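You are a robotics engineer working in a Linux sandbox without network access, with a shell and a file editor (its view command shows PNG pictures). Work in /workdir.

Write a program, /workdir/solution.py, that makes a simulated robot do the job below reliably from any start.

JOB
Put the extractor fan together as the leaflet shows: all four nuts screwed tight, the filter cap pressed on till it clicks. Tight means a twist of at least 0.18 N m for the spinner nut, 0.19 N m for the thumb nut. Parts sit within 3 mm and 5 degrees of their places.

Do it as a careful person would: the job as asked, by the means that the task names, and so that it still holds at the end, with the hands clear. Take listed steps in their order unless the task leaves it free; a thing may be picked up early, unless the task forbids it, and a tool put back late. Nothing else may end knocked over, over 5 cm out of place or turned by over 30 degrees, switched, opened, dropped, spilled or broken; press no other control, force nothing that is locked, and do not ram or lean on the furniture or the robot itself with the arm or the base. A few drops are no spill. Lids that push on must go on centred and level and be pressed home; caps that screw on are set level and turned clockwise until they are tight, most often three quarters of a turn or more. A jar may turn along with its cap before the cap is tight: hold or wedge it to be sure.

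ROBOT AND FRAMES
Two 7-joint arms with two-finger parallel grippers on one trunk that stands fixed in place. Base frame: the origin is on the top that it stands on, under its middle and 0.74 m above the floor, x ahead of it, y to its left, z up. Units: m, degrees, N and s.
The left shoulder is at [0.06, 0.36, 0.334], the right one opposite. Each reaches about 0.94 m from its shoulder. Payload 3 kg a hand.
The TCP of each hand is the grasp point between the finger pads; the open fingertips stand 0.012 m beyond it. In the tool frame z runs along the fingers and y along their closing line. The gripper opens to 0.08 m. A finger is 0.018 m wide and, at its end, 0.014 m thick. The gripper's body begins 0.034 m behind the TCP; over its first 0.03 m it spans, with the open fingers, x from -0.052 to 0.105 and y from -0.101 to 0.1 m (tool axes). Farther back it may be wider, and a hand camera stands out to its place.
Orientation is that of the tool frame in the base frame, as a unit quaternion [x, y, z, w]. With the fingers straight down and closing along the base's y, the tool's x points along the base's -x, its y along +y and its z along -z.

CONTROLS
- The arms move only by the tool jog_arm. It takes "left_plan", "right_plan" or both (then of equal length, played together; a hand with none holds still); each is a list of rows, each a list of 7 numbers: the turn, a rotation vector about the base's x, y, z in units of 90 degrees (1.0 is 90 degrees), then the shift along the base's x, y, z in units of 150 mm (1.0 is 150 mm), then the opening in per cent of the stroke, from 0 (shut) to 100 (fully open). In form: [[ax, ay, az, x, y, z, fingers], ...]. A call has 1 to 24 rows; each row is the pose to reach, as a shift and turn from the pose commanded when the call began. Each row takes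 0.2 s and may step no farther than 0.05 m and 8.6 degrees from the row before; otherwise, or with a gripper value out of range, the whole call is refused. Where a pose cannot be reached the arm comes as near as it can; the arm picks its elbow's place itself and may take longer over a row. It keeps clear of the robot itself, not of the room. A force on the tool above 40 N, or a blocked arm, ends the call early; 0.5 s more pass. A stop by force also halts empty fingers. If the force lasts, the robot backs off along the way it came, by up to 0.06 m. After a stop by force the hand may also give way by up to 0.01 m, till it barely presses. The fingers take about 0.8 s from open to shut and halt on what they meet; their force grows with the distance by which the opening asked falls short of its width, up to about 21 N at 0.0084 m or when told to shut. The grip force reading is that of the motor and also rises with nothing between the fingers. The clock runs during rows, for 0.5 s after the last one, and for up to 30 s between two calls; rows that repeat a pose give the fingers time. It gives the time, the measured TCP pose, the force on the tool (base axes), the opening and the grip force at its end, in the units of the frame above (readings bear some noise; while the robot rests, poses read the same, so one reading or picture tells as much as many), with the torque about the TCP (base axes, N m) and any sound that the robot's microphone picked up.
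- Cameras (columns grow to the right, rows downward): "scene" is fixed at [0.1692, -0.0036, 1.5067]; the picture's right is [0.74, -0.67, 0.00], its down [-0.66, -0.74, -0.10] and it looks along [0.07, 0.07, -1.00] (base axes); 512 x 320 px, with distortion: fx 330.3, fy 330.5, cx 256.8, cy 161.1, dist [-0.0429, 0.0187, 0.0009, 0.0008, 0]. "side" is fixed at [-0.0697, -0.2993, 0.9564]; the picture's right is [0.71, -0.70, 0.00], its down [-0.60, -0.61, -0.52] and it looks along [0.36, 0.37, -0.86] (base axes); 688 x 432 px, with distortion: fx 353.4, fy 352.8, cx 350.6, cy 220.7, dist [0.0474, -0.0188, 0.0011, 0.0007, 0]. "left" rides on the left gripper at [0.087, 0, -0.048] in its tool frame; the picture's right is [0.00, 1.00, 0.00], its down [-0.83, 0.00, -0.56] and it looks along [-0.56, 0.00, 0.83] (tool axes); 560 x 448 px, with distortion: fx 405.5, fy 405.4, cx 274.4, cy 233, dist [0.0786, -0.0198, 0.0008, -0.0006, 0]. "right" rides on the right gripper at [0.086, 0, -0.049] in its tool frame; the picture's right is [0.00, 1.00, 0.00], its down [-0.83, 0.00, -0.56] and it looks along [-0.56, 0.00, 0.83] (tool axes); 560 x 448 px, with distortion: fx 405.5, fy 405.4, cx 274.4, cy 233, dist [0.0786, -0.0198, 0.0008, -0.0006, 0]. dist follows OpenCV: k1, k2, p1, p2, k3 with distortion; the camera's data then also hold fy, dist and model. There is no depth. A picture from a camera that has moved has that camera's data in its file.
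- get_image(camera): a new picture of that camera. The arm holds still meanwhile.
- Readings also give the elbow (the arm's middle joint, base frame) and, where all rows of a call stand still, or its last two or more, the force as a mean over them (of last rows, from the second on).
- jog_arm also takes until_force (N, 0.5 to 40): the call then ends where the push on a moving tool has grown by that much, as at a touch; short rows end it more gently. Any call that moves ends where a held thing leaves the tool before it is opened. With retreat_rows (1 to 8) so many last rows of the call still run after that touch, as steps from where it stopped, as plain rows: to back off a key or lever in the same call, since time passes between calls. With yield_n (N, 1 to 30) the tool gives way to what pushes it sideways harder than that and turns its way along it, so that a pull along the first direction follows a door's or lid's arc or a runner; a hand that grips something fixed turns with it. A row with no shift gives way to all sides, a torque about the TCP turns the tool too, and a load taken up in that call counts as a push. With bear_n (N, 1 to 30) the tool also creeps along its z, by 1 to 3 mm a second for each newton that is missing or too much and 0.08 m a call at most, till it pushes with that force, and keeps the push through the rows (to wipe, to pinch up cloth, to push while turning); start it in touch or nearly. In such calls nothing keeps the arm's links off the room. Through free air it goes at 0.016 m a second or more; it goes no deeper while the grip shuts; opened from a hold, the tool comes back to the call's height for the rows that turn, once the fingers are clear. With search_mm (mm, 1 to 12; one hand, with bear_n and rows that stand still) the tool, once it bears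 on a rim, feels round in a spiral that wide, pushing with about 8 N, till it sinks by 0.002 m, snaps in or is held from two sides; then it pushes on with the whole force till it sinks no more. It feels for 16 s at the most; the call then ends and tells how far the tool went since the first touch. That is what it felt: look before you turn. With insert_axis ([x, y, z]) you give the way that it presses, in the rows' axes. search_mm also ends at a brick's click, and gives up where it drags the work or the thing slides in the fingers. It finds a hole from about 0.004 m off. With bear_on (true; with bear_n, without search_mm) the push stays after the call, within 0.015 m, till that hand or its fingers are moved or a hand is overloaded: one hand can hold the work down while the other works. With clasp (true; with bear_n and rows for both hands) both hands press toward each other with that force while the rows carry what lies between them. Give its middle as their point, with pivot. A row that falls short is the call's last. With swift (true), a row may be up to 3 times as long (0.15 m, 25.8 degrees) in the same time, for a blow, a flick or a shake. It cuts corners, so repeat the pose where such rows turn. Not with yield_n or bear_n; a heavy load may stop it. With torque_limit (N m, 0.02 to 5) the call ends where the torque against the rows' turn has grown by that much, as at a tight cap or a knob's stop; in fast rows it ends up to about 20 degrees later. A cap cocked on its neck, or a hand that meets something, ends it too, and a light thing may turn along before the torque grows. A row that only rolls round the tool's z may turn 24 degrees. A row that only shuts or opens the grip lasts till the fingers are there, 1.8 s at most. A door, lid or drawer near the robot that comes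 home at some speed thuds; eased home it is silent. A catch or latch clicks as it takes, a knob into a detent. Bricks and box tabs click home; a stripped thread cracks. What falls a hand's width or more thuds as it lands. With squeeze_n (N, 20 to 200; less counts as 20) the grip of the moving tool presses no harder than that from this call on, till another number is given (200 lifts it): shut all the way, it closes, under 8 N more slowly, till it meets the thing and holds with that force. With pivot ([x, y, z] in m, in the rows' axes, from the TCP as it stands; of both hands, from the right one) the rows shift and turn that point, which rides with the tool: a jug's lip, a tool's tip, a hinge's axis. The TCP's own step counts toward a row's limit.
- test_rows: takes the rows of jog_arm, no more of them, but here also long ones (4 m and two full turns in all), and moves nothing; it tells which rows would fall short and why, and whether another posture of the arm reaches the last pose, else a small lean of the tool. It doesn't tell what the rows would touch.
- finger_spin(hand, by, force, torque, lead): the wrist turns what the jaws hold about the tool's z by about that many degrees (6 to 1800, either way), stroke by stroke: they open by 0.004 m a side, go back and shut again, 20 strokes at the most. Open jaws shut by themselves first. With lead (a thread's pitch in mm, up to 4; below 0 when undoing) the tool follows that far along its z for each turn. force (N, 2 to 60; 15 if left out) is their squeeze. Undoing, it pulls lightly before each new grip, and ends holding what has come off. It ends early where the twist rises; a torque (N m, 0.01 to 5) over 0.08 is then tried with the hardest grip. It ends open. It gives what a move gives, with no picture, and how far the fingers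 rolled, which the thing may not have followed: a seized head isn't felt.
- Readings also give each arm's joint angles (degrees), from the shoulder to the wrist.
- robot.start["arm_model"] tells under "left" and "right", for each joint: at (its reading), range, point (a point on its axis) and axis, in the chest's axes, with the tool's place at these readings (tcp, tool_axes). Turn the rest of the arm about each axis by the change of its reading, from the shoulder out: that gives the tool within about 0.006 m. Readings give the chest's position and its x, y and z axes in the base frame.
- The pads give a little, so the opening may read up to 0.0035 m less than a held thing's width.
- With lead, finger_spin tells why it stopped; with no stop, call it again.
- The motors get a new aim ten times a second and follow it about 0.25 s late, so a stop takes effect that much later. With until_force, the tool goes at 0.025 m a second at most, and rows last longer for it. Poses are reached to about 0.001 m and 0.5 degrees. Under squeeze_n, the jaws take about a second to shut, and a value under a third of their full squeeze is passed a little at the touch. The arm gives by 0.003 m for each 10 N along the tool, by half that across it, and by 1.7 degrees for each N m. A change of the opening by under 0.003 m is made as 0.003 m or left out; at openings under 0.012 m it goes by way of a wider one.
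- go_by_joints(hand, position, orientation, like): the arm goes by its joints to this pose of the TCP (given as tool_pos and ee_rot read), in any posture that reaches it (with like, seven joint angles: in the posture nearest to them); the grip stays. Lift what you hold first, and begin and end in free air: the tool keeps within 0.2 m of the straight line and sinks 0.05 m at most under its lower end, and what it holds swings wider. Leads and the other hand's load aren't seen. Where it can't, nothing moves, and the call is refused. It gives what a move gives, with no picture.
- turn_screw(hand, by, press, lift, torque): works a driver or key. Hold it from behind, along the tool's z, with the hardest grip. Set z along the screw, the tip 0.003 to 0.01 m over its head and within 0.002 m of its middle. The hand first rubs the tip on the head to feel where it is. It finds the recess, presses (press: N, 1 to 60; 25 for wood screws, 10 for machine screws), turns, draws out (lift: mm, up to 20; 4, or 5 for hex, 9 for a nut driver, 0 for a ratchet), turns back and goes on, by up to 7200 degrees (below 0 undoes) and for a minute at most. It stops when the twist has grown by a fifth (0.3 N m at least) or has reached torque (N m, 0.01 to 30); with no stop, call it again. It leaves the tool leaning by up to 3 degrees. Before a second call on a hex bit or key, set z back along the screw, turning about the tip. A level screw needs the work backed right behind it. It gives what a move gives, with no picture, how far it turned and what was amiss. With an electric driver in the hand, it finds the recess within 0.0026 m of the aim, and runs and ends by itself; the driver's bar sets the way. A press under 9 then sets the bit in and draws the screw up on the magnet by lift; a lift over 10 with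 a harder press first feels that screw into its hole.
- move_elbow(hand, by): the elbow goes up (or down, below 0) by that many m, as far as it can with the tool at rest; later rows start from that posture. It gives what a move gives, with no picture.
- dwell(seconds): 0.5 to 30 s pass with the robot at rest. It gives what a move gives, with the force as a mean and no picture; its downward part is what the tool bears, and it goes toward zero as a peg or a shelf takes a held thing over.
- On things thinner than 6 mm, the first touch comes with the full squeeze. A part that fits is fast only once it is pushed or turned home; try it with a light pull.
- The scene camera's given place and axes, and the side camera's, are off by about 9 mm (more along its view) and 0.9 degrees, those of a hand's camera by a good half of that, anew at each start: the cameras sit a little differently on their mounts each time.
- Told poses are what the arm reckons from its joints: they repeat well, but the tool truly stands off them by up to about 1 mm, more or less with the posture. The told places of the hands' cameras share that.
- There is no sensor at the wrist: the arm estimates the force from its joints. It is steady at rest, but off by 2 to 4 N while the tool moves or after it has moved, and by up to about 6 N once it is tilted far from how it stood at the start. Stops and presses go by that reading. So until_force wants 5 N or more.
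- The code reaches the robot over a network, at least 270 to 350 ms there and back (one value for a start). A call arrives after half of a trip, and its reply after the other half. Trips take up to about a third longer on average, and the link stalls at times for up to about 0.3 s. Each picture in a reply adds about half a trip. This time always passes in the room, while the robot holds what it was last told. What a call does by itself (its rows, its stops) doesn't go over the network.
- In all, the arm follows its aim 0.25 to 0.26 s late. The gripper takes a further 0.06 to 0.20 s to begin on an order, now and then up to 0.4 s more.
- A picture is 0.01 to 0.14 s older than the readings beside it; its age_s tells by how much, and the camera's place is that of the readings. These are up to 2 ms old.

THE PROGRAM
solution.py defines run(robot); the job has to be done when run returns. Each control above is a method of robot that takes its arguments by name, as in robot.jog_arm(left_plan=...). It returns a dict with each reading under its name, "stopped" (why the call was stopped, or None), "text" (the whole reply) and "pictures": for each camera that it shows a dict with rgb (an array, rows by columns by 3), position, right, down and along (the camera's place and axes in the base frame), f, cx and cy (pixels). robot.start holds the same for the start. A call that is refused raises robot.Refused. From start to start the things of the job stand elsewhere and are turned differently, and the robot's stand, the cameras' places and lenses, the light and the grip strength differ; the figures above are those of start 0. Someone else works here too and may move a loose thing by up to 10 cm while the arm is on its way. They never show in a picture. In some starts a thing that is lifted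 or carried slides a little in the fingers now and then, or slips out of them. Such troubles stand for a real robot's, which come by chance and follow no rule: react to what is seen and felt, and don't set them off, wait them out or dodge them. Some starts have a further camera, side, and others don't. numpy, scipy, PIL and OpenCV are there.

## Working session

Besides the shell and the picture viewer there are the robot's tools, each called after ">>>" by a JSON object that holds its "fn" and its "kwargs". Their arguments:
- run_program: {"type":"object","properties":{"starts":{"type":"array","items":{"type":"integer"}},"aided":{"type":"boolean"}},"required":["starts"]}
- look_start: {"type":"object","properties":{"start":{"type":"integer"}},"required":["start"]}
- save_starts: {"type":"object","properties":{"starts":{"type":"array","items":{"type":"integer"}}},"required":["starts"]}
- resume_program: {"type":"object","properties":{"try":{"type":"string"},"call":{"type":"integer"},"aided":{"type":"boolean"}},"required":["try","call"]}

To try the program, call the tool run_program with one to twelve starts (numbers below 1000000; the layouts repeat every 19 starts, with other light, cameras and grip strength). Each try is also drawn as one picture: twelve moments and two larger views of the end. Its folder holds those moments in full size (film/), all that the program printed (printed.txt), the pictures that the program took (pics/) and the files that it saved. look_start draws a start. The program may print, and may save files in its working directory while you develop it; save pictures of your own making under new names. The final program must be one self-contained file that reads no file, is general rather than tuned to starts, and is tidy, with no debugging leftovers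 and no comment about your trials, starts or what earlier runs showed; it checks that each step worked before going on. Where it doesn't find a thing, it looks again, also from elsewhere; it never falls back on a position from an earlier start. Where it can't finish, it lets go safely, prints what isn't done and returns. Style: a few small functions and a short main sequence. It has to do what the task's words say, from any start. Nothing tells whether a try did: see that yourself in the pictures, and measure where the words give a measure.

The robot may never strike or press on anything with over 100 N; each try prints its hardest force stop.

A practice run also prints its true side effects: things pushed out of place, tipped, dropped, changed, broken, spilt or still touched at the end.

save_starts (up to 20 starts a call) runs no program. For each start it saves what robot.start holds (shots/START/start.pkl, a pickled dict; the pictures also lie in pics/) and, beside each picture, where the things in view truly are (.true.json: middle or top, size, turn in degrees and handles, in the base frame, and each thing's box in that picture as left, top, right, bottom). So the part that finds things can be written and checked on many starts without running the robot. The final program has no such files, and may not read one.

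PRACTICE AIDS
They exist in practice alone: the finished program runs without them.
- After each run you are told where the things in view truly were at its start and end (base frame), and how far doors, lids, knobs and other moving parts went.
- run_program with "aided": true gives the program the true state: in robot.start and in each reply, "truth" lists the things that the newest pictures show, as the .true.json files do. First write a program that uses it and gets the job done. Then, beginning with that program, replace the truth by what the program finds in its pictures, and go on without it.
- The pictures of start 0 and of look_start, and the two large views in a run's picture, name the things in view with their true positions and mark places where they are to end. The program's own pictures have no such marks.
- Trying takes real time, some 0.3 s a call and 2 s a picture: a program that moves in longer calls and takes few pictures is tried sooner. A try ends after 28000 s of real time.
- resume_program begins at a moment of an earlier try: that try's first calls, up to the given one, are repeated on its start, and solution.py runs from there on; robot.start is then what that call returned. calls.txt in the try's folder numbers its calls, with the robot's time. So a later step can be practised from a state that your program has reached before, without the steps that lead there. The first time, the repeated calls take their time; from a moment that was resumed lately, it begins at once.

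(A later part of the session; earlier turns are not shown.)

```bash
cd /workdir; wc -l src/*.py; cat src/a_head.py src/b_see.py
```

```text
   50 src/a_head.py
  279 src/b_see.py
  127 src/c_find.py
   55 src/d_room.py
  182 src/e_arm.py
  351 src/f_job.py
 1044 total
"""Puts the extractor fan together as its leaflet shows, with two arms and their hand cameras."""
from collections import namedtuple
from contextlib import suppress
from copy import deepcopy
from itertools import chain, permutations, product

import cv2
import numpy as np
from scipy import ndimage
from scipy.optimize import least_squares
from scipy.spatial.transform import Rotation

# A part is a set of upright tubes: (distance from its axis, inner radius, outer radius, bottom, top, bevel).
# A tube off the axis stands there three times, 120 degrees apart. `edged` tubes have edges to measure
# by and `bulk` tubes only take up room. `spokes` are (number, half width, from, to, top). The fingers
# take a part at height `grip`, `width` apart. It goes over a pin that ends at height `pin` and belongs
# at height `seat`. The parts are listed in the leaflet's order.
Kind = namedtuple("Kind", "count grip width pin seat edged bulk spokes", defaults=([], []))
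Tube = namedtuple("Tube", "x y inner outer bottom top bevel", defaults=[0])
STUD_RING, THREAD = 0.088, 0.006
LEAD, TORQUE = 1.0, 0.22
KINDS = {
    "housing": Kind(1, .065, .006, 0, 0,
                    [(0, .078, .0978, 0, .046, .0012), (0, 0, .028, .002, .0286), (0, 0, .009, .030, .0355),
                     (0, 0, .003, .036, .073), (STUD_RING, 0, .003, .046, .082)], [], [(3, .006, .03, .074, .01)]),
    "impeller": Kind(1, .028, .040, .073, .036, [(0, .0034, .020, .0105, .026)], [(0, .021, .070, 0, .013)]),
    "spinner nut": Kind(1, .018, .027, .073, .062, [(0, 0, .0139, .0015, .019, .0043)], [(0, 0, .0105, .015, .0182)]),
    "sleeve": Kind(3, .019, .017, .083, .046, [(0, .0033, .0089, .0018, .020)]),
    "grille": Kind(1, .024, .040, .083, .066,
                   [(0, .0742, .0802, 0, .0046), (0, 0, .0202, .004, .030, .0014), (STUD_RING, .0036, .0106, 0, .0041),
                    (0, .0602, .0637, 0, .0044), (0, .0462, .0496, 0, .0044), (0, .0321, .0356, 0, .0044)],
                   [], [(6, .0021, .023, .072, .004)]),
    "thumb nut": Kind(3, .016, .025, .083, .071, [(0, .003, .0124, .006, .016)]),
    "filter": Kind(1, .021, .049, .096, .0705, [(0, .0661, .069, 0, .0078), (0, .0207, .025, .0072, .017)],
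                   [(0, .025, .066, 0, .007)]),
    "cap": Kind(1, .015, .049, .096, .089, [(0, 0, .025, .0007, .0128)], [(0, 0, .012, .013, .017)]),
}

CELL = 0.002
TABLE = np.moveaxis(np.mgrid[0:0.68:CELL, -0.70:0.96:CELL], 0, -1).astype(np.float32)


class Mishap(Exception):
    """A step did not go as it should."""


def need(result, trouble):
    if not result:
        raise Mishap(trouble)
    return result


# ---------------------------------------------------------------- parts and pictures

def polar(radius, angle):
    return np.stack([radius * np.cos(angle), radius * np.sin(angle)], -1)


def lift(xy, z):
    xy = np.asarray(xy)
    return np.concatenate([xy[..., :2], np.broadcast_to(z, xy.shape[:-1])[..., None]], -1)


def spread(tubes):
    return [Tube(*polar(ring, angle), *rest) for ring, *rest in tubes
            for angle in np.radians([0, 120, 240] if ring else [0])]


class Thing:
    """A part and its pose: x, y, z of the middle of its foot, tilt about its x and y, turn about the base's z."""

    def __init__(self, name, pose):
        self.name, self.kind = name, KINDS[name]
        self.pose = np.r_[pose, np.zeros(6 - len(pose))]
        self.edged, self.bulk, self.spokes = spread(self.kind.edged), spread(self.kind.bulk), list(self.kind.spokes)
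        self.radius = max(np.hypot(tube.x, tube.y) + tube.outer for tube in self.tubes)
        self.keyed = bool(self.spokes)
        self.at_studs = self.keyed or self.kind.count == 3
        self.slide = self.kind.pin - self.kind.seat

    @property
    def tubes(self):
        return self.edged + self.bulk

    @property
    def xy(self):
        return self.pose[:2]

    @property
    def rotation(self):
        return Rotation.from_rotvec([0, 0, self.pose[5]]) * Rotation.from_rotvec([*self.pose[3:5], 0])

    @property
    def axis(self):
        return self.rotation.apply([0, 0, 1])

    @property
    def tipped(self):
        return self.axis[2] < 0.9999

    @property
    def lying(self):
        return self.axis[2] < 0.5

    @property
    def middle(self):
        return self.to_base([0, 0, self.edged[0].top / 2])

    def grip_pose(self, heading, pitch):
        """The pose in which a hand with this heading and pitch takes it."""
        point = self.to_base([0, 0, self.kind.grip])
        if self.lying:
            point = self.middle + lift(polar(0.004, np.radians(heading)), 0.005)
        return np.r_[point + [0, 0, 0.003 * (pitch != 0)], heading, pitch]

    def righting(self, heading, pitch):
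        """The pitch at which it stands most upright in a hand that takes it with this heading and pitch."""
        lean = np.degrees(np.arcsin(0.9999 * self.axis[:2] @ polar(1, np.radians(heading))))
        return pitch + (abs(lean) if self.lying else lean)

    def turn_to(self, turn):
        """Turns it about its own axis."""
        self.pose[3:] = *Rotation.from_rotvec([0, 0, self.pose[5] - turn]).apply([*self.pose[3:5], 0])[:2], turn

    def to_base(self, points):
        return self.rotation.apply(points) + self.pose[:3]

    def from_base(self, points):
        return self.rotation.inv().apply(points - self.pose[:3])

    def seat_for(self, name, place):
        """A part of that name as it belongs on this housing; `place` numbers the studs."""
        kind = KINDS[name]
        spot = polar(STUD_RING if kind.count == 3 else 0, np.radians(120 * place))
        return Thing(name, [*self.to_base([*spot, kind.seat]), 0, 0, self.pose[5]])

    def take_in(self, part):
        """Makes the part a piece of this thing."""
        x, y, z = self.from_base(part.pose[:3])
        for own, added in ((self.edged, part.edged), (self.bulk, part.bulk)):
            own += [Tube(*np.add(tube, [x, y, 0, 0, z, z, 0])) for tube in added]
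        self.spokes += [(*shape, top + z) for *shape, top in part.spokes]

    def edges(self, eye):
        """Points and tangents, in the part's frame, of its rims, its spokes and its outline seen from eye."""
        eye = self.from_base(eye)
        points, tangents = [], []
        for x, y, inner, outer, bottom, top, bevel in self.edged:
            step = np.linalg.norm(eye - [x, y, top]) / 120
            for radius, z in {(outer - bevel, top), (outer, top - bevel), (outer, bottom), (inner, top), (inner, bottom)}:
                angle = np.linspace(0, 2 * np.pi, min(int(2 * np.pi * radius / step), 150), endpoint=False)
                points.append(lift([x, y] + polar(radius, angle), z))
                tangents.append(lift(polar(1, angle + np.pi / 2), 0))
            distance = np.hypot(eye[0] - x, eye[1] - y)
            if distance > outer:
                z = np.arange(bottom + step, top - bevel - step / 2, step / 2)
                for side in (-1, 1):
                    angle = np.arctan2(eye[1] - y, eye[0] - x) + side * np.arccos(outer / distance)
                    points.append(lift([x, y] + polar(outer, angle + 0 * z), z))
                    tangents.append(np.tile([0, 0, 1], (len(z), 1)))
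        for number, half, start, end, top in self.spokes:
            for angle, side in product(np.linspace(0, 2 * np.pi, number, endpoint=False), (-half, half)):
                points.append(lift(polar(np.linspace(start, end, 16), angle) + polar(side, angle + np.pi / 2), top))
                tangents.append(lift(polar(np.ones(16), angle), 0))
        return np.vstack(points), np.vstack(tangents)

    def hides(self, points, eye):
        """Which of these points (base frame) lie behind this part."""
        points = self.from_base(points)
        rays, hidden = self.from_base(eye) - points, np.zeros(len(points), bool)
        square = (rays[:, :2] ** 2).sum(1)
        for x, y, inner, outer, bottom, top, bevel in self.tubes:
            off = points[:, :2] - [x, y]
            nearest = -(off * rays[:, :2]).sum(1) / square
            radii = np.array([[outer - 0.0002], [inner and inner + 0.0002]])
            half = np.sqrt(np.maximum((radii ** 2 - (off ** 2).sum(1)) / square + nearest ** 2, 0))
            ends = np.sort(np.maximum(([[bottom], [top - bevel]] - points[:, 2]) / rays[:, 2], 0), axis=0)
            within = np.clip(nearest + half, *ends) - np.clip(nearest - half, *ends)
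            hidden |= within[0] - within[1] > 0.0005
        return hidden


def axes_of(shot):
    return Rotation.from_matrix(np.transpose([shot["right"], shot["down"], shot["along"]]))


class Camera:
    """A hand camera: where the tool is in its frame, the error of its mount and its tint of the wooden top."""

    def __init__(self, shot, tcp, tool):
        self.tcp = axes_of(shot).inv().apply(tcp - shot["position"])
        self.tool = axes_of(shot).inv() * tool
        self.error = np.zeros(6)
        self.wood = 0.0


class View:
    """One picture of a hand camera."""

    def __init__(self, camera, shot, opening):
        self.camera, self.shot = camera, shot
        self.told = axes_of(shot)
        self.tcp = shot["position"] + self.told.apply(camera.tcp)
        self.tool = self.told * camera.tool
        rgb = np.asarray(shot["rgb"], np.float32)
        self.image = cv2.GaussianBlur(np.sqrt(rgb), (0, 0), 0.7)
        logs = np.log(cv2.GaussianBlur(rgb, (0, 0), 1.0) + 8)
        self.tint, self.light = logs[..., 2] - logs[..., 0], logs.mean(-1)
        self.clear = np.zeros(rgb.shape[:2], np.uint8)
        self.clear[3:-3, 3:-3] = 1
        for side in (-1, 1):
            finger = [(x, side * (opening / 2 + y), z) for x in (-.012, .012)
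                      for y, z in ((-.001, .014), (.017, .014), (-.001, -.02), (.035, -.02))]
            outline = cv2.convexHull(self.project(self.tcp + self.tool.apply(finger)).astype(np.int32))
            cv2.fillConvexPoly(self.clear, outline, 0)

    @property
    def eye(self):
        return self.shot["position"] + self.told.apply(self.camera.error[:3])

    def project(self, points):
        axes = (self.told * Rotation.from_rotvec(self.camera.error[3:])).as_matrix()
        local = (points - self.eye) @ axes
        x, y = np.moveaxis(np.clip(local[..., :2] / np.maximum(local[..., 2:], 1e-3), -1.3, 1.3), -1, 0)
        (k1, k2, p1, p2, _), r2, shot = self.shot["dist"], x * x + y * y, self.shot
        gain = 1 + k1 * r2 + k2 * r2 * r2
        return np.stack([(x * gain + 2 * p1 * x * y + p2 * (r2 + 2 * x * x)) * shot["f"] + shot["cx"],
                         (y * gain + 2 * p2 * x * y + p1 * (r2 + 2 * y * y)) * shot["fy"] + shot["cy"]], -1)

    @staticmethod
    def sample(image, pixels):
        return cv2.remap(image, pixels.astype(np.float32), None, cv2.INTER_LINEAR, borderMode=cv2.BORDER_REPLICATE)

    def from_above(self, z):
        """Tint against the wood, brightness and visibility of the level at height z, cell by cell."""
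        pixels = self.project(lift(TABLE, z))
        return (self.sample(self.tint, pixels) - self.camera.wood, self.sample(self.light, pixels),
                self.sample(self.clear, pixels).astype(np.float32))

    def match(self, thing, reach, blockers=()):
        """For the thing's visible edge points: the points, their normals in the picture, and the
        offset and strength of the edge that the picture shows within reach pixels."""
        local, tangents = thing.edges(self.eye)
        points = thing.to_base(local)
        pixels = self.project(points)
        along = self.project(thing.to_base(local + tangents * 1e-3)) - pixels
        keep = (self.sample(self.clear, pixels[None])[0] > 0) & (np.linalg.norm(along, axis=1) > 0.15)
        for other in (thing, *blockers):
            keep &= ~other.hides(points, self.eye)
        if not keep.any():
            return local[:0], pixels[:0], np.zeros(0), np.zeros(0)
        along = along[keep] / np.linalg.norm(along[keep], axis=1, keepdims=True)
        normals, steps = along[:, ::-1] * [1, -1], np.arange(-reach - 1, reach + 1.1, 0.5)
        line = pixels[keep, None] + steps[:, None] * normals[:, None]
        profile = sum(self.sample(self.image, line + k * along[:, None]) for k in (-1.5, 0, 1.5)) / 3
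        slope = np.linalg.norm(profile[:, 2:] - profile[:, :-2], axis=2)
        left, mid, right, steps = slope[:, :-2], slope[:, 1:-1], slope[:, 2:], steps[2:-2]
        score = np.sqrt(mid) * (mid >= left) * (mid > right) * np.exp(-(steps / reach) ** 2)
        best = np.arange(len(mid)), score.argmax(1)
        offset = steps[best[1]] + (left - right)[best] / 4 / np.minimum((left + right - 2 * mid)[best], -1e-6)
        strength = np.clip((mid[best] - 0.2) / 0.6, 0, 1) * (score[best] > 0)
        return local[keep], normals, np.clip(offset, -reach, reach), strength

    def seek(self, thing, blockers):
        """Shifts the thing a little, to where the picture has most contrast across its edges and least
        along them; gives that contrast."""
        local, normals = self.match(thing, 1, blockers)[:2]
        if len(local) < 20:
            return 0
        some, high = slice(None, None, len(local) // 100 + 1), 3 * (thing.tipped and not thing.lying)
        shifts = CELL * np.mgrid[-15:16, -15:16, -high:high + 1].reshape(3, -1).T
        pixels = self.project(thing.to_base(local[some]) + shifts[:, None])
        across, along = (np.abs(self.sample(self.image, pixels + way) - self.sample(self.image, pixels - way))
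                         for way in (2.5 * normals[some], normals[some, ::-1] * [2.5, -2.5]))
        contrast = np.clip((across - along).max(2), -1, 1).mean(1)
        thing.pose[:3] += shifts[contrast.argmax()]
        return contrast.max()


def agreement(thing, views, blockers, reach):
    """For each visible point of the thing's outline, from 0 to 1, how well the pictures show it."""
    offset, strength = map(np.concatenate, zip(*(view.match(thing, reach, blockers)[2:] for view in views)))
    return strength * np.exp(-(offset / (0.7 * reach)) ** 2)


def support(thing, views, blockers=()):
    """How much of the thing's outline the pictures show where its pose puts it, from 0 to 1."""
    scores = agreement(thing, views, blockers, 1.5)
    return scores.sum() / (len(scores) + 5)


def refine(thing, views, slack, blockers=(), reach=6):
    """Moves the thing's pose onto its edges in the pictures; slack is the play of each of its six numbers."""
    prior, slack = thing.pose.copy(), np.maximum(slack, 1e-7)
    for reach in (reach, reach, (reach + 1) // 2 + 0.5, 2, 1.5):
        pose, rows = thing.pose.copy(), []
        for view in views:
            local, normals, offset, strength = view.match(thing, reach, blockers)
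            shifted = []
            for nudge in np.eye(7, 6, -1) * 1e-4:
                thing.pose = pose + nudge
                shifted.append((view.project(thing.to_base(local)) * normals).sum(1))
            thing.pose = pose
            rows.append(np.column_stack([*((s - shifted[0]) / 1e-4 for s in shifted[1:]), offset, strength]))
        rows, change = np.vstack(rows), np.zeros(6)
        slopes, offset, strength = rows[:, :6], rows[:, 6], rows[:, 7]
        for scale in (reach, reach / 2, reach / 3, reach / 4):
            weighted = slopes.T * strength / (1 + ((offset - slopes @ change) / scale) ** 2)
            change = np.linalg.solve(weighted @ slopes + np.diag(slack ** -2.0),
                                     weighted @ offset + (prior - pose) / slack ** 2)
        thing.pose = pose + change
    return support(thing, views, blockers)


def stand(thing, views, blockers=(), turning=True):
    """Moves and turns the thing onto its edges in the pictures; gives its support there."""
    if thing.lying:
        return refine(thing, views, [.003, .003, 0, 0, 0, .2], blockers)
    slack = [.003, .003, .003, .1, .1] if thing.tipped else [.003, .003, 0, 0, 0]
    fit = refine(thing, views, [*slack, 0], blockers)
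    if thing.keyed and turning:
        changes, fits = np.arange(-60, 60, 2), []
        turns = thing.pose[5] + np.radians(changes)
        for turn in turns:
            thing.turn_to(turn)
            fits.append((agreement(thing, views, blockers, 3) - 0.3).sum())
        thing.turn_to(turns[np.argmax(fits + 5 * (changes == 0))])
        fit = refine(thing, views, [*slack, .03], blockers)
    return fit
```

```bash
cd /workdir; cat src/c_find.py src/d_room.py
```

```text
# ---------------------------------------------------------------- finding parts

def band(image, inner, outer):
    """The mean of a table map over a ring round each cell."""
    size = int(outer / CELL) + 2
    rho = np.hypot(*np.mgrid[-size:size + 1, -size:size + 1]) * CELL
    ring = np.clip(np.minimum(outer - rho, rho - inner + (inner == 0)) / CELL + 0.5, 0, 1)
    return cv2.filter2D(image, -1, (ring / ring.sum()).astype(np.float32))


def likeness(view, name):
    """A table map of how much each place looks like the middle of such a part."""
    _, _, outer, _, top, *_ = KINDS[name].edged[0]
    tint, light, clear = view.from_above(top * {"sleeve": 0.5, "spinner nut": 0.75}.get(name, 1))
    grey = np.clip(tint / 0.3 - 0.3, 0, 1)

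    def mean(image, near, far):
        return band(image * clear, near, far) / np.maximum(band(clear, near, far), 0.01)

    if name == "impeller":
        blue = np.clip(tint / 0.3 - 2.7, 0, 1)
        tests = [mean(blue, 0, .02), (mean(blue, .055, .068) - mean(blue, .072, .085)) / 0.45,
                 0.6 + mean(light, .007, .012) - mean(light, 0, .003)]
    elif name == "housing":
        tests = [mean(grey, .080, .096) - 0.7 * mean(grey, .100, .112), 1]
    elif name == "grille":
        tests = [mean(grey, 0, .010), (mean(grey, .074, .079) - mean(grey, .082, .088)) / 0.65,
                 2 - 2 * np.abs(mean(grey, .03, .072) - 0.4) / 0.6]
    elif name == "filter":
        tests = [mean(grey, .030, .068) - mean(grey, .071, .082), 2 - 2 * mean(grey, 0, .012)]
    else:
        face = mean(light, .005, outer - .002)
        hole, dark = face - mean(light, 0, .002), mean(light, outer + .008, outer + .016) - face
        uneven = np.sqrt(np.abs(mean(light ** 2, 0, outer - .004) - mean(light, 0, outer - .004) ** 2))
        tests = [mean(grey, outer / 2, outer - .001) - mean(grey, outer + .002, outer + .008)]
        tests += {"thumb nut": [hole / 0.4, 1.4 - dark / 0.4], "sleeve": [dark / 0.7],
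                  "spinner nut": [2.5 - uneven / 0.1, 2 - dark / 0.3],
                  "cap": [2.2 - uneven / 0.07, 0.4 - dark / 0.4]}[name]
    seen = band(clear, 0, outer + .006) > (0.6 if outer > 0.05 else 0.9)
    return tests[0] * np.prod([np.clip(test, 0, 1) for test in tests[1:]], axis=0) * seen


def sightings(views, name):
    """Pairs of a score and a part of this kind that the pictures seem to show on the table, the best first."""
    maps = np.array([likeness(view, name) for view in views])
    best, found = maps.max(0), []
    peaks = np.argwhere((best > 0.4) & (best == ndimage.maximum_filter(best, 21)))
    for cell in sorted(map(tuple, peaks), key=lambda cell: -best[cell])[:10]:
        showing = [view for view, scores in zip(views, maps) if scores[cell] > 0.6 * best[cell]]
        thing = Thing(name, TABLE[cell])
        found.append((best[cell] * stand(thing, showing), thing))
    return sorted(found, key=lambda pair: -pair[0])


def apart(thing, others):
    return all(np.linalg.norm(thing.xy - other.xy) > thing.radius + other.radius - 0.02 for other in others)


def identify(views, names, known=()):
    """The parts on the table, other than the known ones, that best fit the pictures: at most one for each name."""
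    pairs = [pair for name in dict.fromkeys(names) for pair in sightings(views, name)]
    wanted, things = list(names), []
    for score, thing in sorted(pairs, key=lambda pair: (pair[1].radius < 0.05, -pair[0])):
        if score > 0.25 and thing.name in wanted and apart(thing, [*known, *things]):
            wanted.remove(thing.name)
            things.append(thing)
    return things


def tipped_postures(thing):
    """The ways in which the part may have come to rest after a fall: lying, or leaning on something."""
    xy, ways = thing.middle[:2], np.radians(range(0, 360, 30))
    if thing.name == "sleeve":
        return [Thing(thing.name, [*xy, thing.radius, np.pi / 2, 0, way / 2]) for way in ways]
    return [Thing(thing.name, [*xy, thing.radius * np.sin(tilt), *polar(tilt, way), thing.pose[5]])
            for tilt, way in product((0.2, 0.4), ways) if thing.kind.width > 0.03]


def locate(thing, view, blockers, turning=True):
    """Measures how the thing stands, even if it has been moved or has tipped; gives its support there."""
    best = stand(thing, [view], blockers, turning) - 0.07 * thing.tipped
    if best < 0.48:
        upright = deepcopy(thing)
        upright.pose[2:5] = 0
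        view.seek(upright, blockers)
        tipped = sorted(tipped_postures(thing), key=lambda guess: -view.seek(guess, blockers))
        for guess in [upright, *tipped[:3]]:
            fit = stand(guess, [view], blockers, turning) - 0.07 * guess.tipped
            if fit > max(best + 0.03, 0.3) and (guess is upright or guess.axis[2] < 0.99 or guess.pose[2] > 0.008):
                best, thing.pose = fit, guess.pose
    return best


def rise_of(seat, fan, view):
    """How far above this seat the picture shows such a part on its pin; None if it shows none there."""
    guesses = [Thing(seat.name, seat.pose + [0, 0, rise, 0, 0, 0])
               for rise in np.arange(0, seat.slide, 0.003)]
    scores = [refine(guess, [view], [.0002, .0002, .003, 0, 0, .003], [fan], reach=4) for guess in guesses]
    best = guesses[np.argmax(scores)]
    bare, covered = agreement(fan, [view], [], 1.5), agreement(fan, [view], [best], 1.5)
    shows_through = (bare.sum() - covered.sum() + 2) / (len(bare) - len(covered) + 4)
    return best.pose[2] - seat.pose[2] if max(scores) > max(1.7 * shows_through, 0.22) else None


def calibrate(camera, views, marks):
    """Finds the error of the camera's mount with which its pictures agree about where the marks are."""
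    names, places = [mark.name for mark in marks], np.array([mark.xy for mark in marks])
    for reach in (0.03, 0.004):
        seen = []
        for view in views:
            for thing in identify([view], names):
                misses = np.linalg.norm(places - thing.xy, axis=1) + (np.array(names) != thing.name)
                if misses.min() < reach:
                    top = thing.edged[0].top
                    seen.append((view, misses.argmin(), top, view.project(lift(thing.xy, top))))
        if len(seen) < len(views):
            raise Mishap("too few parts in sight to calibrate a camera by")

        def misfit(guess):
            camera.error, spots = guess[:6], guess[6:].reshape(-1, 2)
            pixels = [view.project(lift(spots[k], top)) - pixel for view, k, top, pixel in seen]
            return np.r_[np.ravel(pixels), camera.error / 0.03, (spots - places).ravel() / 0.03]

        best = least_squares(misfit, np.r_[camera.error, places.ravel()], loss="soft_l1", f_scale=0.5, x_scale=1e-3).x
        camera.error, places = best[:6], best[6:].reshape(-1, 2)


# ---------------------------------------------------------------- the room

def disc(radius):
    size = round(radius / CELL)
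    return (np.hypot(*np.mgrid[-size:size + 1, -size:size + 1]) <= size + 0.3).astype(np.uint8)


def distance_to(xy):
    return np.linalg.norm(TABLE - xy, axis=2)


def cells_of(points):
    cells = np.rint((points[..., :2] - TABLE[0, 0]) / CELL).astype(int)
    return tuple(np.moveaxis(np.clip(cells, 0, np.subtract(TABLE.shape[:2], 1)), -1, 0))


def headroom(points, heights):
    return points[..., 2] - heights[cells_of(points)]


class Room:
    """How high all but the fan's parts may stand. What no picture shows as plain wood is taken: by a
    leaflet that slopes up at the far side, by a wall if it runs all along the top, or else by clutter.
    A sill overhangs the top beyond the map's far edge."""

    def __init__(self, views, parts):
        known = np.any([distance_to(part.xy) < 1.15 * part.radius + 0.012 for part in parts], axis=0)
        free = known.copy()
        for view in views:
            tint, light, clear = view.from_above(0)
            edges = np.uint8((cv2.morphologyEx(light, cv2.MORPH_GRADIENT, disc(0.003)) > 0.23) & ~known)
            blobs = cv2.morphologyEx(cv2.morphologyEx(edges, cv2.MORPH_CLOSE, disc(0.014)), cv2.MORPH_OPEN, disc(0.008))
            free |= (np.abs(tint) < 0.3) & (blobs == 0) & (clear > 0.99)
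        taken = cv2.morphologyEx(np.uint8(~free), cv2.MORPH_OPEN, disc(0.004))
        taken = cv2.morphologyEx(taken, cv2.MORPH_CLOSE, disc(0.02))
        far, y = TABLE[..., 0] > 0.48, TABLE[0, :, 1]
        self.fixed = taken * np.where(far, np.minimum(1.4 * CELL * np.cumsum(taken * far, axis=0), 0.28), 0.11)
        self.fixed[-1] = 0.28
        self.wall = y[(taken.mean(0) > 0.9) & (y > 0.4)].min(initial=y[-1])

    def heights(self, things, margin, target=None):
        """A table map of the room's and the things' heights, grown sideways by margin.
        Of the target, which the fingers are to go round, only what stands off its axis counts."""
        heights = np.zeros(TABLE.shape[:2], np.float32)
        tubes = [(thing.to_base([tube.x, tube.y, tube.top]) + [0, 0, tube.outer * np.hypot(*thing.axis[:2])], tube.outer)
                 for thing in things for tube in thing.tubes if thing is not target or tube.x or tube.y]
        for middle, outer in sorted(tubes, key=lambda tube: tube[0][2]):
            cv2.circle(heights, cells_of(middle)[::-1], round(outer / CELL), middle[2], -1)
        return cv2.dilate(np.maximum(heights, self.fixed, dtype=np.float32), disc(margin))

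    def space(self, things):
        """A table map of the distance to the nearest thing of any kind."""
        return ndimage.distance_transform_edt(self.heights(things, 0) == 0) * CELL
```

```bash
cd /workdir; cat src/e_arm.py
```

```text
# ---------------------------------------------------------------- the arms

def attitude(pose):
    """The tool's rotation: fingers down, the camera toward the pose's heading and raised by its pitch."""
    return Rotation.from_euler("ZXY", [pose[3], 180, pose[4]], degrees=True)


def raised(pose, by):
    return pose + [0, 0, by, 0, 0]


def opening_for(thing):
    return min(thing.kind.width + 0.018, 0.08)


def hand_points(opening):
    """Points on the outside of the fingers, the gripper's body, the camera and the wrist, in the tool's frame."""
    across = np.linspace(-.102, .102, 18)
    return np.array([(x, side * (opening / 2 + y), z) for side in (-1, 1) for x in (-.009, .009)
                     for y, z in ((.004, .012), (.014, .012), (.028, -.015))]
                    + [(x, y, -.034) for x in np.linspace(-.035, .035, 7) for y in across]
                    + [(x, y, -.06) for x in (-.052, .052) for y in across]
                    + [(x, y, -.034) for x in np.linspace(.047, .107, 6) for y in np.linspace(-.03, .03, 6)]
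                    + [(*polar(.06, angle), z) for angle in np.arange(12) * np.pi / 6 for z in (-.12, -.2, -.3)])


class Arm:
    """One arm with its gripper and camera. A pose is x, y, z, heading and pitch."""

    def __init__(self, robot, side):
        self.robot, self.side = robot, side
        sign = 1 if side == "left" else -1
        self.base = np.array([0.06, 0.36 * sign])
        self.mid_roll = -47 * sign
        self.heard_click = False
        self.read(robot.start)
        self.camera = Camera(robot.start["pictures"][side], self.pose[:3], self.rotation)
        self.asked = self.opening
        self.held = None

    def read(self, reply):
        self.reply = reply
        self.heard_click |= "snap" in reply.get("text", "")
        self.opening = reply[self.side + "_opening"]
        self.rotation = Rotation.from_quat(reply[self.side + "_ee_rot"])
        x, y, z = self.rotation.apply([1, 0, 0])
        self.pose = np.r_[reply[self.side + "_tool_pos"], np.degrees([np.arctan2(y, x), np.arcsin(z)])]

    def at(self, radius, azimuth, z, roll, pitch):
        """The pose at this distance and bearing from the arm's base. At roll 0 the camera looks outward."""
        return np.r_[self.base + polar(radius, np.radians(azimuth)), z, azimuth + 180 + roll, pitch]

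    def bearings(self, pose):
        """The numbers with which `at` gives this pose."""
        x, y = pose[:2] - self.base
        azimuth = np.degrees(np.arctan2(y, x))
        roll = (pose[3] - azimuth - self.mid_roll) % 360 - 180 + self.mid_roll
        return np.array([np.hypot(x, y), azimuth, pose[2], roll, pose[4]])

    def swung(self, pose, degrees):
        """The pose, swung round the arm's base to the right."""
        return self.at(*self.bearings(pose) - [0, degrees, 0, 0, 0])

    def zone(self, near, far):
        """A table map of the places that lie so far from the arm's base."""
        return np.abs(distance_to(self.base) - (near + far) / 2) < (far - near) / 2

    def path(self, stops, step=0.04, turn=8):
        """Poses at most one step apart that sweep round the base from the present pose to each stop in turn."""
        poses, start = [], self.bearings(self.pose)
        for end in map(self.bearings, stops):
            out, azimuth, up, roll, pitch = end - start
            length = np.linalg.norm([out, np.radians(azimuth) * max(start[0], end[0]), up])
            count = int(max(length / step, np.hypot(azimuth + roll, pitch) / turn)) + 1
            poses += [self.at(*point) for point in np.linspace(start, end, count + 1)[1:]]
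            start = end
        return poses

    def rows(self, poses):
        return [np.r_[(attitude(pose) * self.rotation.inv()).as_rotvec() / (np.pi / 2),
                      (pose[:3] - self.pose[:3]) / 0.15] for pose in poses]

    def plan_of(self, rows):
        return {self.side + "_plan": [[*map(float, row), min(float(self.asked) / 0.0008, 100)] for row in rows]}

    def jog(self, rows, **options):
        self.read(self.robot.jog_arm(**self.plan_of(rows), **options))
        if self.held and (self.opening < self.held.kind.width / 2 or "left the tool" in self.reply["text"]):
            lost, self.held = self.held, None
            raise Mishap(f"the {lost.name} slipped out of the fingers")

    def reaches(self, stops):
        rows = self.rows(self.path(stops, step=0.15, turn=30))
        return "every row is in reach" in self.robot.test_rows(**self.plan_of(rows[-24:]))["text"]

    def go(self, *stops, step=0.04):
        """Moves through free air."""
        poses = self.path(stops, step)
        for chunk in (poses[first:first + 24] for first in range(0, len(poses), 24)):
            self.jog(self.rows(chunk))
            if self.reply["stopped"] or np.linalg.norm(self.pose[:3] - chunk[-1][:3]) > 0.008:
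                raise Mishap(f"the {self.side} arm did not get through: {self.reply['stopped']}")

    def go_by_joints(self, pose):
        """Goes to the pose with the elbow over the line from the base to the hand."""
        _, azimuth, _, roll, _ = self.bearings(pose) * -np.sign(self.base[1])
        joints = self.reply[self.side + "_joint angles"]
        self.read(self.robot.go_by_joints(hand=self.side, position=pose[:3].tolist(),
                                          orientation=attitude(pose).as_quat().tolist(),
                                          like=[azimuth, 10, 0, joints[3], 0, joints[5], -roll]))

    def straighten(self):
        """Brings back an elbow that has drifted to one side."""
        if abs(self.reply[self.side + "_joint angles"][2]) > 25:
            with suppress(self.robot.Refused):
                self.go_by_joints(self.pose)

    def lower(self, pose):
        """Goes slowly down toward the pose; tells whether something stopped the hand."""
        height = self.pose[2] - pose[2] - 0.002
        poses = self.path([raised(pose, height)] * 2 + [pose], step=max(height / 15, 0.002))
        self.jog(self.rows(poses[-24:]), until_force=8)
        return bool(self.reply["stopped"])

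    def bear(self, force, **options):
        self.jog(np.zeros((2 if options else 10, 6)), bear_n=force, **options)

    def grip(self, opening):
        self.asked = opening
        self.jog(np.zeros((1, 6)))

    def close_on(self, thing):
        self.grip(0)
        if not -0.005 < self.opening - thing.kind.width < 0.003:
            self.grip(opening_for(thing))
            raise Mishap(f"the fingers did not close on the {thing.name}")

    def spin(self):
        """Screws down the nut between the fingers for a while; tells whether the torque was reached.
        It is first turned back a little, since only a twist that rises is felt."""
        self.go(self.pose + [0, 0, 0, 40, 0])
        self.read(self.robot.finger_spin(hand=self.side, by=1700, lead=LEAD, torque=TORQUE))
        return "rose to the torque" in (self.reply["stopped"] or "")

    def let_go(self, thing):
        self.held = None
        self.grip(opening_for(thing))
        self.go(raised(self.pose, 0.07))
        self.straighten()

    def look(self):
        return View(self.camera, self.robot.get_image(camera=self.side)["pictures"][self.side], self.opening)

    def hold(self, thing):
        """Notes how the thing lies in the hand; the fingers have pushed it to the middle between them."""
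        foot = thing.middle - lift(polar(0.01, np.radians(self.pose[3])), 0) if thing.lying else thing.pose[:3]
        self.held, self.offset = thing, self.rotation.inv().apply(foot - self.pose[:3]) * [1, 0, 1]
        self.twist = np.degrees(thing.pose[5]) - self.pose[3]
        self.level = round(thing.righting(*self.pose[3:]) / 5) * 5

    def carried(self, pose):
        """The held thing, upright, with the hand in this pose."""
        foot = pose[:3] + attitude(pose).apply(self.offset)
        return Thing(self.held.name, [*foot, 0, 0, np.radians(pose[3] + self.twist)])

    def aim(self, thing, pose):
        """The pose, turned about like the given one, in which the held thing stands where this one does."""
        pose = pose.copy()
        if thing.keyed and thing.pose[2] > 0:
            pose[3] += (np.degrees(thing.pose[5]) - self.twist - pose[3] + 60) % 120 - 60
        pose[:3] = thing.pose[:3] - attitude(pose).apply(self.offset)
        return pose

    def outline(self, pose):
        """Points on the outside of the hand and of what it holds."""
        points = hand_points(max(self.asked, self.opening))
        if self.held:
            rings = polar(np.linspace(0, self.held.radius, 9)[:, None], np.arange(48) * np.pi / 24).reshape(-1, 2)
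            points = np.vstack([points, self.offset + attitude([0, 0, 0, 0, self.level]).inv().apply(lift(rings, 0))])
        return pose[:3] + attitude(pose).apply(points)
```

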